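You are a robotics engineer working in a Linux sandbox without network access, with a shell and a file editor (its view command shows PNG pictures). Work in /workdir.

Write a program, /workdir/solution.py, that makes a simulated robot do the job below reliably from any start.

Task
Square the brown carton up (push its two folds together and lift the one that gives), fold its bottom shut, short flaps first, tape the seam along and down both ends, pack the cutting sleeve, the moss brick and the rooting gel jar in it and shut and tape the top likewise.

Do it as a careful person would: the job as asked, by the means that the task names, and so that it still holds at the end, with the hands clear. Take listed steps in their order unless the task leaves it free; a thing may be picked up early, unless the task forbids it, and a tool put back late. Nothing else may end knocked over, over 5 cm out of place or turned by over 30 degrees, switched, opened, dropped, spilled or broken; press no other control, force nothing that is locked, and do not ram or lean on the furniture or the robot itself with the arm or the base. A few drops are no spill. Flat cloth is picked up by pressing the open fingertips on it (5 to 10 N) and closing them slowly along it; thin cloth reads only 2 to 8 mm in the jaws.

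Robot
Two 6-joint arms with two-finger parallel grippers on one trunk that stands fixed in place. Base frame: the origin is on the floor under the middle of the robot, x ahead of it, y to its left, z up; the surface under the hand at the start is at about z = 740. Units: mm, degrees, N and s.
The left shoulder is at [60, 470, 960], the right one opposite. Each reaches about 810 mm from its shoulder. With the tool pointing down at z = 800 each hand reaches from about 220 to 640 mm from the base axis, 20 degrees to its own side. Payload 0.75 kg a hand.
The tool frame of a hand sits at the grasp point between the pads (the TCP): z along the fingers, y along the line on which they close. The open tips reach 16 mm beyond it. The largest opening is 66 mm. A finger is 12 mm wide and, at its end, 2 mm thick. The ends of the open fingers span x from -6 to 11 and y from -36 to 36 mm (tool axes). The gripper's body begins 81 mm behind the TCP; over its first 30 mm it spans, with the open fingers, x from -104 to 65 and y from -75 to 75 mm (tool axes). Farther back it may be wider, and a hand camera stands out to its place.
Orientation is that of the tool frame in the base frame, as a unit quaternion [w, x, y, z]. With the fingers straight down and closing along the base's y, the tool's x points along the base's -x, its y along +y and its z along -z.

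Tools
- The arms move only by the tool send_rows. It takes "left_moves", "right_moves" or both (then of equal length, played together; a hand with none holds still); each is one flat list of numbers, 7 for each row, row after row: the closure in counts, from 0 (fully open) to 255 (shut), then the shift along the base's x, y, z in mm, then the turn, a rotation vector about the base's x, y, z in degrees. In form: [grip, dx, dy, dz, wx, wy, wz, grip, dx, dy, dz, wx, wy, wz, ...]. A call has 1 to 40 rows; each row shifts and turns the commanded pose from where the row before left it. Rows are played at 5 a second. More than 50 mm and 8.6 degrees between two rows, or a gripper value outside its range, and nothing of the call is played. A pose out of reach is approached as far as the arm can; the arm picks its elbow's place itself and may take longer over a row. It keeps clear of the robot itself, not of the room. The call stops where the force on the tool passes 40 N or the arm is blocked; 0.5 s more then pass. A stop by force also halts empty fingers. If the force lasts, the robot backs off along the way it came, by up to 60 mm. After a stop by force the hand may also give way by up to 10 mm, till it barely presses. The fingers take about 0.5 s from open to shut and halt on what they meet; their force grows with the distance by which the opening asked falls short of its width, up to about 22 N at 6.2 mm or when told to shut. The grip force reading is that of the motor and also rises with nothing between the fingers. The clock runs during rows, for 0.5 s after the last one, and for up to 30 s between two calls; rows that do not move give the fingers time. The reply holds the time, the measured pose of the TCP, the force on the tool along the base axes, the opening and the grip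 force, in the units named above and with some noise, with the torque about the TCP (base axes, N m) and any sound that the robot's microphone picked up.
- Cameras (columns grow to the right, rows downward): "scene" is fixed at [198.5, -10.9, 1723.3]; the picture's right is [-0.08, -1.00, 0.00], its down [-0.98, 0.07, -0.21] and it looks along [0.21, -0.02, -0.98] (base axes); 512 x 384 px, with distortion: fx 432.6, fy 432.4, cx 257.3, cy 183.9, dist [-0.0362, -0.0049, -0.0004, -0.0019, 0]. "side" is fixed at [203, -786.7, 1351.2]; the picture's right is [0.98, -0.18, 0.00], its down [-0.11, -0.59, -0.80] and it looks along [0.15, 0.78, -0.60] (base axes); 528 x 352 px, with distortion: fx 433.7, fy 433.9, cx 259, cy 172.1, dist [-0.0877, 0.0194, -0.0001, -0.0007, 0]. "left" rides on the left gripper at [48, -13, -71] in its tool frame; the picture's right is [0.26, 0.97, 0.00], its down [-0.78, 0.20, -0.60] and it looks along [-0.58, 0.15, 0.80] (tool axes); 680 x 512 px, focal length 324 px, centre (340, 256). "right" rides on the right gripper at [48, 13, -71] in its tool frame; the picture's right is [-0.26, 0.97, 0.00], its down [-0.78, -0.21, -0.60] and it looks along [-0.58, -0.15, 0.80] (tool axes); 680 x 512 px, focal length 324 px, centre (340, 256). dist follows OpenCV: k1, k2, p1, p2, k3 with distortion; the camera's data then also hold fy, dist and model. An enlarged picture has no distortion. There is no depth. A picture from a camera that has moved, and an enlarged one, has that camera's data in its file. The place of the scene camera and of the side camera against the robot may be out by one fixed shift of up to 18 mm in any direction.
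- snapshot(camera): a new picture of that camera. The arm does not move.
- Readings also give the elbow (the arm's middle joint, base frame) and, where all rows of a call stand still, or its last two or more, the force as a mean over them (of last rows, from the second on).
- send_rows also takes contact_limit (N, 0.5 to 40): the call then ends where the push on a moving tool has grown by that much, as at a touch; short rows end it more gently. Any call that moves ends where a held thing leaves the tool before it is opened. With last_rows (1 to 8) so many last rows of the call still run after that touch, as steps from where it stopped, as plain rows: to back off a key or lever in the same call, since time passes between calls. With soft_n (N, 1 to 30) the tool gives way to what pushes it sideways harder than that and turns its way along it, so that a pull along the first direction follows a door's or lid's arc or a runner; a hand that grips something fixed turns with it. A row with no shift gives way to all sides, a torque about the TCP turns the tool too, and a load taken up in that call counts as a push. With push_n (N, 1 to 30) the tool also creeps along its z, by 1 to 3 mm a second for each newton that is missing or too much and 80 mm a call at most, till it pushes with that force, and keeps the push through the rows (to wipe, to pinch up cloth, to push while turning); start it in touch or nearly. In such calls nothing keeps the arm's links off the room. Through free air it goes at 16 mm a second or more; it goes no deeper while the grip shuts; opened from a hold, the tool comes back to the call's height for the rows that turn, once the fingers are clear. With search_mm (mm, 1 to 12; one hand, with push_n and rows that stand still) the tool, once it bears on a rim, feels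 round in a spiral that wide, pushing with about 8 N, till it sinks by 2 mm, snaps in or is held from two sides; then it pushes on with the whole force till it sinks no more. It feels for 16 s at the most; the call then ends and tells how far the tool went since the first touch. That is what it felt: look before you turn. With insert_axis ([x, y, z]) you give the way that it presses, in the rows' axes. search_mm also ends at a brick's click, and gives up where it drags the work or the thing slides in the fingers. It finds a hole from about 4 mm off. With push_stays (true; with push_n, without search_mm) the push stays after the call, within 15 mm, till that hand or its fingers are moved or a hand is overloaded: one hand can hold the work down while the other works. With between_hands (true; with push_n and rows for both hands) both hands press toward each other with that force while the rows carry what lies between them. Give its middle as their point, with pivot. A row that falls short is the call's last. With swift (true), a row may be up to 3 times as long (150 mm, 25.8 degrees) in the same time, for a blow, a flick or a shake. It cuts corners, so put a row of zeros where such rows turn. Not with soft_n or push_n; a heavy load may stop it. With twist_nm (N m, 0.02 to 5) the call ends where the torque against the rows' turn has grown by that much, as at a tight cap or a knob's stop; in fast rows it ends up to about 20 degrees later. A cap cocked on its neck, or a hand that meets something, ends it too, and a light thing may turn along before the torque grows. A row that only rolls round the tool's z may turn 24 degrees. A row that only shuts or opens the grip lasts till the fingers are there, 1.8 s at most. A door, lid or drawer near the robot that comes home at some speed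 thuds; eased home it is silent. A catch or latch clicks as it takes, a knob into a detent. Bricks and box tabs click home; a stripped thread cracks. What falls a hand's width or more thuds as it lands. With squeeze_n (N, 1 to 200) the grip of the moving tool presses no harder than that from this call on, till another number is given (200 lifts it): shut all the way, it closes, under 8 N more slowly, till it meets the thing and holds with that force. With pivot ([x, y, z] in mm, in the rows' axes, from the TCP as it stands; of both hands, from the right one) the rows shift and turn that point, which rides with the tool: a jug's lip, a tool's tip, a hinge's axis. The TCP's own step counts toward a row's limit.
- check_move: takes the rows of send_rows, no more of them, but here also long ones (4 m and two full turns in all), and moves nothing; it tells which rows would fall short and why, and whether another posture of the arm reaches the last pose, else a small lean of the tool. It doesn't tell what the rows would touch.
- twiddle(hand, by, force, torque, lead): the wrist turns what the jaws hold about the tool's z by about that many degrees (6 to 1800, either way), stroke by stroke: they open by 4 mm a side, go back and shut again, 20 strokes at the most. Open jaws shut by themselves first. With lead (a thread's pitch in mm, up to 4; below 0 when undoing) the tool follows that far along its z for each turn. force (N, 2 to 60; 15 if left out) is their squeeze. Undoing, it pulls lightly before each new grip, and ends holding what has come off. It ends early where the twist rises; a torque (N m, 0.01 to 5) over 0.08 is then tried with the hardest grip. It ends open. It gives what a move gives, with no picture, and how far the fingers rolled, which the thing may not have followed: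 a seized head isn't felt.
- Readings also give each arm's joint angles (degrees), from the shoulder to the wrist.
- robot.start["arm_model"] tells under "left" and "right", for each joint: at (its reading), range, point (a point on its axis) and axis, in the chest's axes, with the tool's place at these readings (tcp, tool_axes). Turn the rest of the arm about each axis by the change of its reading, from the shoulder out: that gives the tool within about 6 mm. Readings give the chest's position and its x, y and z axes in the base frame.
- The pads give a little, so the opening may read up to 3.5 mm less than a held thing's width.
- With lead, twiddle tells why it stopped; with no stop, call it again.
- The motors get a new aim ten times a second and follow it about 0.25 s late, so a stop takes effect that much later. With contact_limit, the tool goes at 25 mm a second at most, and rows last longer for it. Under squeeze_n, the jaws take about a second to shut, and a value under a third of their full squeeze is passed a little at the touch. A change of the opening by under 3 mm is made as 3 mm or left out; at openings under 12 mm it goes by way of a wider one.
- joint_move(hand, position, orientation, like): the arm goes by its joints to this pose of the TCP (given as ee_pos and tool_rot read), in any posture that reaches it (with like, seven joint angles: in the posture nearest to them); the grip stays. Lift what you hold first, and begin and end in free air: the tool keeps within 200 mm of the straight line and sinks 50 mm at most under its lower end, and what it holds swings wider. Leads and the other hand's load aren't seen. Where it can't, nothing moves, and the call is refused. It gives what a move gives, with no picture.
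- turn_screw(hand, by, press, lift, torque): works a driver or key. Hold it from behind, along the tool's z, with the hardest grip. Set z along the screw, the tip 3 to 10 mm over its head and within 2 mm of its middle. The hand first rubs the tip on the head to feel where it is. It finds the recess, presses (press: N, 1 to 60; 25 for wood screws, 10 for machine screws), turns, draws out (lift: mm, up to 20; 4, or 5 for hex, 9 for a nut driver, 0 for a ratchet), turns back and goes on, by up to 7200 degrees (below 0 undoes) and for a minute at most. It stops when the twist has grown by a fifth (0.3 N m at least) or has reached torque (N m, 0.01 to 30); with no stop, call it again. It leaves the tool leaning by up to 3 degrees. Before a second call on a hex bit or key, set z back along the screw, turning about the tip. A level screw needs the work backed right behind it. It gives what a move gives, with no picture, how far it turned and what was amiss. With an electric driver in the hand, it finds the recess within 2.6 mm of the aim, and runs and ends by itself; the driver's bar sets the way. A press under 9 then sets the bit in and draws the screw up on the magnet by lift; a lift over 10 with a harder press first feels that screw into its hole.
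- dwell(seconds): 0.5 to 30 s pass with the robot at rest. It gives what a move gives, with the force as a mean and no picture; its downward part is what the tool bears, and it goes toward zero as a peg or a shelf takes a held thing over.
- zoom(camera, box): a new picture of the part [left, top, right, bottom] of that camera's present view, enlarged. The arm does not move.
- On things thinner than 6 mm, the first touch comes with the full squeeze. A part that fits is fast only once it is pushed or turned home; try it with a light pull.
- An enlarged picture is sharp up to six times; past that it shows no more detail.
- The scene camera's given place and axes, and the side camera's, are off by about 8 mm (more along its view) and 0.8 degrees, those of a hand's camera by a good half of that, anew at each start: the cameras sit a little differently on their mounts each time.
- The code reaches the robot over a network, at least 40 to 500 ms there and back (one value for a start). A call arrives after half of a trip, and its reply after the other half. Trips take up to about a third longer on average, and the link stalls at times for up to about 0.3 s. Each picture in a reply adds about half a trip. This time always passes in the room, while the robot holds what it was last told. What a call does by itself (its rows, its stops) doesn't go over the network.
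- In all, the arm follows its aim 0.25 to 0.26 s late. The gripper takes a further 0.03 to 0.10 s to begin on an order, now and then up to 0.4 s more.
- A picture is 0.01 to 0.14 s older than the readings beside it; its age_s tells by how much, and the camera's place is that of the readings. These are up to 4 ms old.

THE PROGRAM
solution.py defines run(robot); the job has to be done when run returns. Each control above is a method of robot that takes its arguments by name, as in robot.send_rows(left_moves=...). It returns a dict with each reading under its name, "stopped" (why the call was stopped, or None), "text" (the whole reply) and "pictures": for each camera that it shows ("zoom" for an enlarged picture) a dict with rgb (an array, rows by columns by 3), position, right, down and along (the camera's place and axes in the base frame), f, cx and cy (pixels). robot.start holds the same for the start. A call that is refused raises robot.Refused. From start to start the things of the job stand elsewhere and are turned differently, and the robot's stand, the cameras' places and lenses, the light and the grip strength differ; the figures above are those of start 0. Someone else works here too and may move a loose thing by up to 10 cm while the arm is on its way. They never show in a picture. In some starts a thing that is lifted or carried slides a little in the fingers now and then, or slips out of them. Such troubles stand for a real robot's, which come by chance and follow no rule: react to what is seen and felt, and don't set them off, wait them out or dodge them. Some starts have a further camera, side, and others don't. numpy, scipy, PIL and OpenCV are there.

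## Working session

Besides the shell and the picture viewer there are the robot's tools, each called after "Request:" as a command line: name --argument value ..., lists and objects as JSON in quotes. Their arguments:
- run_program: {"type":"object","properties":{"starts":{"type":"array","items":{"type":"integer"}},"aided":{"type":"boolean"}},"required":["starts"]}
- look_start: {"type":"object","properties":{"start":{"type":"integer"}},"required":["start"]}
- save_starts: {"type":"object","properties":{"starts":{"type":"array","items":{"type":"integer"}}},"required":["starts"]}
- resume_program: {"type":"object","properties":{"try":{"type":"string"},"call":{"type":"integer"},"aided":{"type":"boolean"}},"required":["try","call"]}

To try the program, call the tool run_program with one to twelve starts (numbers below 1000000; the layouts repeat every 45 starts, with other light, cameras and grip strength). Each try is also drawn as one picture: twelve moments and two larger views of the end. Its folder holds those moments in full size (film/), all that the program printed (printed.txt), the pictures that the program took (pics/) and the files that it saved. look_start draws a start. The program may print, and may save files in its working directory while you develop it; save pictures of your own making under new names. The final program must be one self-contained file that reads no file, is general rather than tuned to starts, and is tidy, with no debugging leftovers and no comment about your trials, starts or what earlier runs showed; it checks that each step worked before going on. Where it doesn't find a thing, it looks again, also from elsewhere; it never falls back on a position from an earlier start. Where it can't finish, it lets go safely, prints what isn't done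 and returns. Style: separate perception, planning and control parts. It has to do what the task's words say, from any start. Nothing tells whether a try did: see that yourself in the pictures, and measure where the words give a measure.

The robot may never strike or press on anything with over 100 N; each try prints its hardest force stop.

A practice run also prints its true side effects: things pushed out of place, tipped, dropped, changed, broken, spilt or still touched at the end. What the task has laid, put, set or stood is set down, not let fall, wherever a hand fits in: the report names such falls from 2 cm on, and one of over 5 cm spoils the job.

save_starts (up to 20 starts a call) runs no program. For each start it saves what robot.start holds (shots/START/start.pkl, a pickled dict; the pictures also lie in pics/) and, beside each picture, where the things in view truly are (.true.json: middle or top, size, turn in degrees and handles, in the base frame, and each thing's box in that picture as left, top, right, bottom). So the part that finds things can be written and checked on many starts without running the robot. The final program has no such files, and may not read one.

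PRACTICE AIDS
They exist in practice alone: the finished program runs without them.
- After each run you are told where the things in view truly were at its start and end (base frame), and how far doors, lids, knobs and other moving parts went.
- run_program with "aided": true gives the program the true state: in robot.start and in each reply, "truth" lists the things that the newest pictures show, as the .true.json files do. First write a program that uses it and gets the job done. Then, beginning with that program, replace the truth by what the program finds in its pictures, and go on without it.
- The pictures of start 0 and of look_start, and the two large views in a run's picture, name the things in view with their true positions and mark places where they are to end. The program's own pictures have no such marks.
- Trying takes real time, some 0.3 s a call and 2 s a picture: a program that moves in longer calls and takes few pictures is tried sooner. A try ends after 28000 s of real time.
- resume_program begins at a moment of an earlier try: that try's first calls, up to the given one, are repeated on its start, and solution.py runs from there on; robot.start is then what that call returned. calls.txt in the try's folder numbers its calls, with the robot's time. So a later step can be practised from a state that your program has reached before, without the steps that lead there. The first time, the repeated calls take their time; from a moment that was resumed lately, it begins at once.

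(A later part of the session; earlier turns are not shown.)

```bash
cd /workdir && ls && wc -l prog/*.py && grep -n "taping_site\|TAPING" prog/*.py
```

```text
dev
exp
go.sh
mk.sh
old
pics
prog
runs
shots
solution.py
src
start0
tools
view
    40 prog/00_head.py
   159 prog/10_geometry.py
   119 prog/20_arm.py
   142 prog/30_things.py
   269 prog/40_view.py
   137 prog/42_carton.py
   192 prog/44_goods.py
   227 prog/50_motion.py
   432 prog/55_plans.py
   206 prog/60_rig.py
   563 prog/70_job.py
  2486 total
prog/55_plans.py:14:def plan_taping_site(site, foot):
prog/70_job.py:15:    def taping_site(self):
prog/70_job.py:16:        return plan_taping_site(self.site, self.bounds[2])
prog/70_job.py:535:            self.bring(90, self.scene.taping_site)
prog/70_job.py:542:        self.bring(90, self.scene.taping_site)
prog/70_job.py:544:        self.bring(270, self.scene.taping_site, about=True)
```

```bash
cd /workdir && cat prog/55_plans.py
```

```text
# ======================================================================================
# Planning: where to work, and the waypoints of each operation
# ======================================================================================

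PACKING_OFFSET = vec(0, 45, 0)


def plan_site(near):
    """Where the carton is to stand: between the hands, and well on the table."""
    site = vec(370, -15, TABLE)
    return site + vec(np.clip(100 - near.room(site), 0, 35), 0, 0)


def plan_taping_site(site, foot):
    """As far from the table's edge as the leaflet and the reach allow, since the gun might fall."""
    return site + vec(max(0, min(foot.room(site) - 175, 400 - site[0])), -25, 0)


def footprint(good):
    return good.boxes().corners()[0]


def in_the_way(good, site):
    return footprint(good)[:, 1].min() < site[1] + 200


class Grip(namedtuple("Grip", "tilt depth offset lean", defaults=(0, 0))):
    """A hold on a good, with the tips `depth` under its top and `offset` from its middle.

    The tool tilts along the good's length and, where the reach calls for it, leans across it.
    """

    def on(self, good, lift=0.0):
        point = good.top + heading(good.yaw) * self.offset + up(lift - self.depth)
        return fingertip(point, Rz(good.yaw) @ Rx(self.lean) @ aim(0, self.tilt), grip_for(good.size[1] + 18))

    def hover(self, good):
        """From here the hand's camera shows the whole good."""
        way = self._replace(offset=min(self.offset, 35 - good.size[0] / 2)).on(good)
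        return way.shifted(-way.R[:, 2] * 110)


def guises(good):
    """The same good, given with each yaw that its shape allows."""
    yaws = range(-180, 91, 30) if good.round else [wrap(good.yaw + turn + 50) - 50 for turn in (0, 180)]
    return [good._replace(yaw=yaw) for yaw in yaws]


def laid_at(spot, good):
    """How a good ends up at a spot; a round one need not be turned."""
    return good._replace(place=spot.place, yaw=good.yaw if good.round else spot.yaw)


def swing(grip, good, goal, lift):
    """The waypoints that carry a good over to lie above its goal."""
    return [grip.on(good._replace(place=good.place + share * (goal.place - good.place),
                                  yaw=good.yaw + share * (goal.yaw - good.yaw)), lift)._replace(grip=SHUT)
            for share in np.linspace(0, 1, 6)]


def plan_pick(arm, clearance, good, grips, onward):
    """The grip, and the good's guise for it, with the most room and the least strain.

    `onward(grip, good)` gives the waypoints that have to be reachable afterwards.
    """
    options = []
    for (rank, grip), guise in itertools.product(enumerate(grips), guises(good)):
        way = [grip.hover(guise), grip.on(guise, grip.depth + 12), grip.on(guise), *onward(grip, guise)]
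        if reachable({arm.hand: arm}, {arm.hand: way}):
            postures = np.array([arm.joints(point.p, point.R) for point in (*way[:3], way[-1])])
            tightness = 8 * np.maximum(0, 8 - clearance(postures[2:]).min(1)).sum() + 2 * max(map(strain, postures))
            options.append((5 * rank + 0.1 * abs(guise.yaw + 50) + tightness, grip, guise))
    if not options:
        raise Unreachable(f"the {good.name} lies out of reach")
    return min(options, key=lambda option: option[0])[1:]


def plan_parking(good, others, site, bounds):
    """A free place for a good, out of the way, with room for the fingers at its sides and at the others'."""

    def with_fingers(good):
        return good._replace(size=vec(*good.size) + (0, 0 if good.round else 40, 0))

    def outline(good):
        grid = np.array([(x, y, 0) for x in np.linspace(-1, 1, 7) for y in np.linspace(-1, 1, 5)])
        return good.place + up(10) + grid * good.size / 2 @ Rz(good.yaw).T

    solid, spacious = (sum((each.boxes() for each in goods), Boxes()) for goods in (others, map(with_fingers, others)))
    options = []
    for x, y, yaw in itertools.product(range(240, 600, 5), range(200, 330, 10), (0, -90)):
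        spot = good._replace(place=vec(x, y, TABLE), yaw=yaw)
        if not in_the_way(spot, site) and min(bound.room(outline(spot)).min() for bound in bounds) > 10:
            gap = min(solid.distance(outline(with_fingers(spot))).min(), spacious.distance(outline(spot)).min())
            options.append((abs(x - 560) + 4 * abs(y - site[1] - 270) - yaw + 30 * max(0, 14 - gap), gap, spot))
    _, gap, spot = min(options, key=lambda option: option[0], default=(0, 0, None))
    if gap < 6:
        raise GiveUp(f"there is no place to put the {good.name} aside")
    return spot


class Stowage(namedtuple("Stowage", "across floor yaw grip twist")):
    """A good's place in the upright carton, and how it gets there.

    All lie in the middle, clear of the short flaps' sweep. A good passes the flaps' edges turned by
    `twist`, and the hand stands straighter while its camera passes them.
    """

    def goal(self, good, carton):
        place = carton.at(0, -self.across, 0) * (1, 1, 0) + up(TABLE + Carton.CARD + 1 + self.floor)
        return good._replace(place=place, yaw=carton.yaw - 90 + self.yaw)

    def ways(self, good, carton):
        """From the pick over the flaps, and from there down."""
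        goal = self.goal(good, carton)
        entry = goal._replace(place=goal.place - heading(carton.yaw - 90) * self.across / 3 - up(self.floor), yaw=goal.yaw + self.twist)
        steep = self.grip._replace(tilt=self.grip.tilt - 7)
        over = [self.grip.on(good, 50), *swing(self.grip, good._replace(place=good.place + up(4)), entry, 195)]
        down = [self.grip.on(entry, 148), steep.on(goal, 112 - self.floor), steep.on(goal, 68 - self.floor),
                self.grip.on(goal, 30 - self.floor / 2), self.grip.on(goal, -1)]
        return [[way._replace(grip=SHUT) for way in part] for part in (over, down)]


STOWAGE = {"cutting sleeve": Stowage(0, 0, 0, Grip(26, 12, 34), -50),
           "moss brick": Stowage(27, 38, 0, Grip(21, 15, 8), 0),
           "rooting gel jar": Stowage(-44, 38, -172, Grip(17, 15, 0), 20)}


def plan_slide(arms, carton, goal):
    """Press on the flat carton and slide it to lie like `goal`; also gives how it ends.

    It takes both hands, and some sliding to and fro, to turn it. Where the left one does not reach, the right one only brings it nearer.
    """

    def ways(end, pins):
        stages = [Carton(True, carton.state + share * (end.state - carton.state)) for share in np.linspace(0, 1, 5)]
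        if abs(end.yaw - carton.yaw) > 4:
            stages += [end.changed(y=end.place[1] + 35), end]

        def pin(hand, flat, height=None):
            point = (flat.place + heading(flat.yaw) * pins[hand]) * (1, 1, 0) + up(TABLE + 10)
            return fingertip(point + up(height or -13 * arms[hand].give(point)), inward(hand, 0, 40))

        return {hand: [pin(hand, carton, 45), *(pin(hand, flat) for flat in stages), pin(hand, end, 45)] for hand in pins}, end

    both = ways(goal, {"left": -80, "right": 100})
    return both if reachable(arms, both[0]) else ways(goal.changed(yaw=carton.yaw), {"right": -10})


class Erection:
    """Squaring the flat carton: the left hand stops the left fold, the right one pushes and lifts the other.

    A fold only gives if it is pushed on its crease, so the right fingertip aims for that, or `raised` mm higher.
    """

    def __init__(self, carton, raised):
        carton = carton.changed(z=TABLE + Carton.CARD)
        self.yaw, self.axes = carton.yaw + 90, Rz(carton.yaw + 90)
        self.stop, self.hinge = carton.folds()[:2]
        self.crease = self.fold(carton.shear if carton.shear > 3.5 else 2) + up(raised)

    def fold(self, angle):
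        """Where the right fold is when the walls have opened by `angle`."""
        return self.hinge + self.axes @ vec(0, -cosd(angle), sind(angle)) * Carton.SHORT

    @staticmethod
    def tip(right_pose):
        p, R = right_pose
        return p + R @ vec(0, -JAW / 2, TIP)

    def closed_in(self, left_lag, right_pose):
        """By how much the hands have brought the two folds together."""
        span = self.tip(right_pose) - self.stop - left_lag * (1, 1, 0)
        return Carton.LONG + Carton.SHORT - norm((span @ self.axes)[1:])

    def left(self, out, height, tilt=25):
        R = aim(self.yaw + 90, -tilt)
        return fingertip(self.stop + self.axes @ vec(0, out + 7, height - Carton.CARD), R, OPEN)

    def right(self, point, tilt=25):
        return fingertip(point, inward("right", self.yaw, tilt), OPEN, -1)

    def near_fold(self, out, height):
        return self.right(self.crease + self.axes @ vec(0, -out, height))

    def pushing(self, angle, push):
        fold = self.fold(angle)
        return self.right(fold + unit(self.stop - fold) * push + self.axes @ vec(0, -4, 2))

    def bearing(self, angle, height):
        """Both right fingertips on the upper corner."""
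        return self.right(self.fold(angle) + self.axes @ vec(0, 2, height), 0)

    def ways(self):
        return {"left": [self.left(10, 60), self.left(3, -10), self.left(3, -6, 38)],
                "right": [self.near_fold(12, 52), self.pushing(45, 20), self.pushing(90, 18), self.bearing(133, -8)]}


def wall_pinch(carton, back=0.0):
    """The right hand's grip on the long wall numbered 2, through its upper flap.

    On its way there, `back` mm short of it, the hand comes from higher up, clear of the robot's own body.
    """
    middle = carton.centre + carton.R @ (carton.slant / 2 + vec(35, Carton.CARD / 2 + 0.22 * back, Carton.RIM + 6 + back))
    return Way(middle, carton.R @ Rx(-0.25 * back) @ frame([0, 0, -1], [1, 0, 0]))


def plan_stand_up(carton, goal):
    """The ways to the grip, with the carton through the air, and away from it."""
    start, end = wall_pinch(carton), wall_pinch(goal.changed(shear=carton.shear))
    corners = (carton.boxes().corners().reshape(-1, 3) - start.p) @ start.R
    turn, carry = rotation_vector(end.R @ start.R.T), []
    for share in np.linspace(0, 1, 11):
        p, R = start.p + share * (end.p - start.p), rotation(share * turn) @ start.R
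        carry.append(Way(p + up(max(0, TABLE + 25 - (p + corners @ R.T)[:, 2].min())), R))
    ready = wall_pinch(carton, 100)._replace(grip=OPEN)
    return [ready, start], carry + [end.shifted(-up(2))], [end.shifted(up(45)), end.shifted(up(100) - vec(10, 40, 0))]


def plan_spread(carton):
    """Each hand straddles a long flap and bends it outward, out of the short flaps' way."""
    carton = carton.facing(90)
    axes = {"left": Ry(-30) @ aim(-90, 25), "right": aim(90, 20)}
    return {hand: [fingertip(carton.at(0, -side * out, Carton.RIM + height), Rz(carton.yaw - 90) @ axes[hand], OPEN, -1)
                   for out, height in ((56, 100), (56, 55), (96, 52), (58, 55), (58, 100))] for hand, side in SIDE.items()}


def plan_short_flaps(carton, wanted):
    """Both hands straddle the end walls, and their inner fingers push the short flaps in: the ways in and out.

    The flaps spring back by half, so one that rests short of the angle `wanted` is pinched right against its wall.
    """
    carton = carton.facing(90)
    axes = Rz(carton.yaw + carton.shear - 180)
    inward, outward = {}, {}
    for hand, side in SIDE.items():
        crease = carton.at(side * Carton.LONG / 2, 0, Carton.LOW_RIM)

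        def tip(inside, height, grip=OPEN):
            return fingertip(crease + axes @ vec(20, -side * inside, height), axes @ aim(0, 15), grip, -side)

        angle = carton.upper[2 - side]
        gap = 10 if angle < 45 else 5 if angle < wanted else 17
        arc = [(-25, 115), (-25, 55), (0, 55), (25, 48), (42, 22), (42, 0), (40, -15), (35, -35)]
        inward[hand] = [*(tip(*place) for place in arc), tip(gap, -38, grip_for(gap + 4))]
        outward[hand] = [tip(*place) for place in ((35, -35), (42, 0), (42, 60), (10, 120))]
    return inward, outward


def plan_long_flaps(carton):
    """Each hand sets one finger on a long wall and tips the flap over with the other: the ways in and out."""
    carton = carton.facing(0)

    def ways(*places):
        return {hand: [fingertip(carton.at(0, side * (Carton.SHORT / 2 + Carton.CARD + out), Carton.RIM + height),
                                 inward(hand, carton.yaw, tilt), OPEN, side) for tilt, out, height in places]
                for hand, side in SIDE.items()}

    return (ways((85, 45, -15), (85, 0, -15), (75, -4, -15), (65, -5, -15), (55, -5, -17), (45, -4, -22),
                 (40, -3, -35), (40, 0, -50), (40, 3, -62)),
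            ways((40, 8, -20), (40, 30, 30), (40, 50, 70)))


SQUEEZE, LIFT = 8.0, 22.0


def clamping(tips, stages):
    """Both hands clamp the carton between their shut tips, take it through `stages`, and let go.

    `tips(hand, stage, out)` is the waypoint with the tips `out` off their wall.
    """
    first, last = stages[0], stages[-1]
    return {hand: [tips(hand, first, 35), tips(hand, first, 3), *(tips(hand, stage, -SQUEEZE) for stage in stages),
                   tips(hand, last, 3), tips(hand, last, 40)] for hand in HANDS}


def plan_turn(carton, place, yaw):
    """One stroke that takes the standing carton to `place` and turns it toward `yaw`; also gives how it ends.

    The wrists follow half of the turn; the one that comes near the robot leans back, to stay bent.
    """
    strokes = []
    for quarter, width in ((0, Carton.SHORT), (90, Carton.LONG))[carton.lying:]:
        start = wrap(carton.yaw - quarter, 180)
        turn = np.clip(start + np.clip(yaw - carton.yaw, -54, 54), -45, 45) - start
        strokes.append((abs(start) > 54, round(abs(yaw - carton.yaw - turn)), abs(start), start, turn, width))
    *_, start, turn, width = min(strokes)
    goal = carton.changed(x=place[0], y=place[1], yaw=carton.yaw + turn)

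    def tips(hand, stage, out):
        share, lift = stage
        angle, middle = start + share * turn, carton.centre + share * (goal.centre - carton.centre)
        point = middle + heading(angle + 90) * SIDE[hand] * (width / 2 + Carton.CARD + out) + up(10 + lift)
        lean = 0.42 * max(0, SIDE[hand] * start, SIDE[hand] * (start + turn))
        return fingertip(point, Rz(angle / 2) @ Ry(lean) @ inward(hand, 0, 40))

    return clamping(tips, [(0, 0), *((share, LIFT) for share in np.linspace(0, 1, 9)), (1, 0)]), goal


def plan_roll(carton, goal, turn):
    """One stroke that clamps the end walls and rolls the carton by a quarter `turn` about its length, onto `goal`."""
    start, end = carton.centre, goal.centre
    yaw = wrap(carton.yaw - 90, 180)
    held = -20 * carton.R[:, 2] @ Rz(yaw)
    corners = (carton.boxes().corners().reshape(-1, 3) - start) @ Rz(yaw)

    def tips(hand, stage, out):
        share, lift = stage
        axes = Rz(yaw * (1 - share))
        middle = start + share * (end - start)
        middle[2] = TABLE + lift - (corners @ Ry(turn * share).T)[:, 2].min()
        point = middle + axes @ (Ry(turn * share) @ held + vec(0, SIDE[hand] * (Carton.LONG / 2 + Carton.CARD + out), 0))
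        return fingertip(point, axes @ Ry(turn * (share - 0.5)) @ inward(hand, 0, 49))

    return clamping(tips, [(0, 0), *((share, LIFT) for share in np.linspace(0, 1, 13)), (1, 0)])


GUN_TILT = 38.5
HANGING = Gun(vec(2.5, -1.5, 15), Ry(10.3) @ frame([-1, 0, 0], [0, 0, 1]))


def plan_gun_lift(gun, tilt=GUN_TILT, spin=0, drag=0, ahead=0):
    """From over the handle down to it, and up again in an arc on which the gun pivots until it hangs.

    The tool grips `ahead` of the usual place, is rolled by `spin` and ends tilted by `tilt`.
    The gun's head is drawn back over the table by `drag`.
    """
    yaw, pitch, _ = gun.angles
    handle, foot = gun.at(vec(ahead, 0, 0)) - up(3), gun.at(vec(225, 0, 0)) - up(Gun.HALF_WIDTH)

    def holding(share, lift=0.0):
        grip = foot + rotation(heading(yaw + 90) * share * max(0, 70 - pitch)) @ (handle - foot)
        R = aim(yaw, share * tilt) @ Rz(spin)
        return Way(grip + up(lift) - heading(yaw) * drag * share ** 2 - R[:, 2] * 14, R)

    return [holding(0, 110), holding(0, 35), *map(holding, np.linspace(0, 1, 8)), holding(1, 45)]


def plan_gun_tipping(place, roll, ahead):
    """Like a lift, for a gun that is gripped by its broad sides and so cannot pivot: the tool leans over with it."""

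    def holding(lean, lift=4.0, back=0.0):
        R = aim(90, lean) @ Rz(-roll)
        return Way(place + up(lift + Gun.HALF_WIDTH * sind(lean)) - R[:, 2] * (246 - ahead + back), R)

    return [holding(70, 70, 110), holding(75, 4, 110), *map(holding, (75, 60, 45, 30, 15, 0)), holding(0, 30)]


class Rescue(namedtuple("Rescue", "room lift carry lay at_home")):
    """The ways to lift a dropped gun, to carry it clear and to lay it on its plate."""


def plan_gun_rescue(arm, clearance, gun, home):
    """The plainest rescue that leaves the hand room, or else the roomiest."""
    yaw, _, roll = gun.angles
    roll = 90 * (round(roll / 90) % 4)
    grips = {0: [(0, GUN_TILT), (0, 18), (0, 0)], 180: [(180, 18), (180, 0)]}.get(roll, [(0, 0), (180, 0)])
    options = []
    for ahead, drag, (spin, tilt), turn in itertools.product((0, 30), (0, 100, 200), grips, (0, 360, -360)):
        lift = plan_gun_lift(gun, tilt, spin, drag, ahead)
        if roll % 180:
            lay, end = plan_gun_tipping(vec(410, -300, TABLE), roll + spin, ahead), (90 + roll + spin, 0)
        else:
            end = home.angles[0], 56 - tilt if roll else tilt
            lay = plan_gun_lift(home, end[1], ahead=ahead)
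        first = np.r_[lift[-1].p + up(25), end[0] + wrap(yaw + spin - end[0]) + turn, -tilt if spin else tilt]
        first[1] = min(first[1], -350)
        carry = [Way(stage[:3], aim(*stage[3:])) for stage in np.linspace(first, np.r_[lay[-1].p + up(25), end], 9)]
        if reachable({arm.hand: arm}, {arm.hand: lift + carry + lay[::-1]}):
            room = clearance(np.array([arm.joints(way.p, way.R) for way in lift])).min()
            options.append(Rescue(room, lift, carry, lay, not roll % 180))
            if room > 10:
                break
    if not options:
        raise Unreachable("the tape gun lies out of reach")
    return max(options, key=lambda rescue: rescue.room)


def plan_giving_way(gun, site, bounds):
    """The place for the standing carton, near the site, that is farthest from the gun's handle."""
    places = [site + (x, y, 0) for x in (0, 35, 70) for y in (-60, 0, 45) if not x or bounds[2].room(site + (x, y, 0)) > 100]
    return max(places, key=lambda place: Carton.standing(*place[:2], 90).boxes().distance(gun.p))


def plan_hold_down(carton):
    """The left fingers press the long flaps shut near the left end: the ways down and up."""
    carton = carton.facing(90)

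    def tips(height, opening):
        return fingertip(carton.at(85, 0, Carton.RIM + height), aim(carton.yaw + 180, 45), grip_for(opening))

    return ([tips(95, JAW), tips(40, JAW), tips(25, 58), tips(10, 50), tips(-5, 43), tips(-15, 43)],
            [tips(10, 43), tips(95, JAW)])


class Taping:
    """The right hand's ways for half a strip: from past the seam's middle to its right end, and down.

    Places are those of the roller's axle, along the seam and over the creases; `lean` is the handle's.
    """

    def __init__(self, carton, held, firmer=0.0):
        self.carton, self.held = carton.facing(90), held
        self.top, self.wall = 3 - firmer, -115 + firmer

    def roller(self, along, height, lean):
        axes = Rz(self.carton.yaw) @ Ry(-lean) @ frame([0, -1, 0], [0, 0, -1])
        R = axes @ self.held.R.T
        return Way(self.carton.at(along, 0, Carton.RIM + height) - R @ self.held.at(Gun.ROLLER), R, SHUT)

    def ways(self, *places):
        return [self.roller(*place) for place in places]

    def arrive(self):
        return self.ways((-200, 45, 22), (-100, 50, 22), (12, 35, 22))

    def along(self):
        return self.ways((12, self.top, 22), (-122, self.top, 22), (-135, 10, 30), (-138, 0, 60), (-138, -15, 96))

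    def down(self):
        """Up to the corner first; the carton gives way to the roller, so each stretch presses farther."""
        return self.ways((self.wall, -15, 96), (self.wall + 1, 6, 96), (-138, 6, 96), (-138, -12, 96),
                         (self.wall + 3, -12, 96), (self.wall + 5.5, -29, 92), (self.wall + 8, -45, 88))

    def tear(self):
        return self.ways((-140, -45, 88), (-170, -25, 88), (-230, -10, 80))

    def leave(self):
        """Low over the table, until the gun hangs again."""
        low = TABLE - self.carton.centre[2] - Carton.RIM
        return self.ways((-260, low + 85, 55), (-290, low + 60, 22))
```

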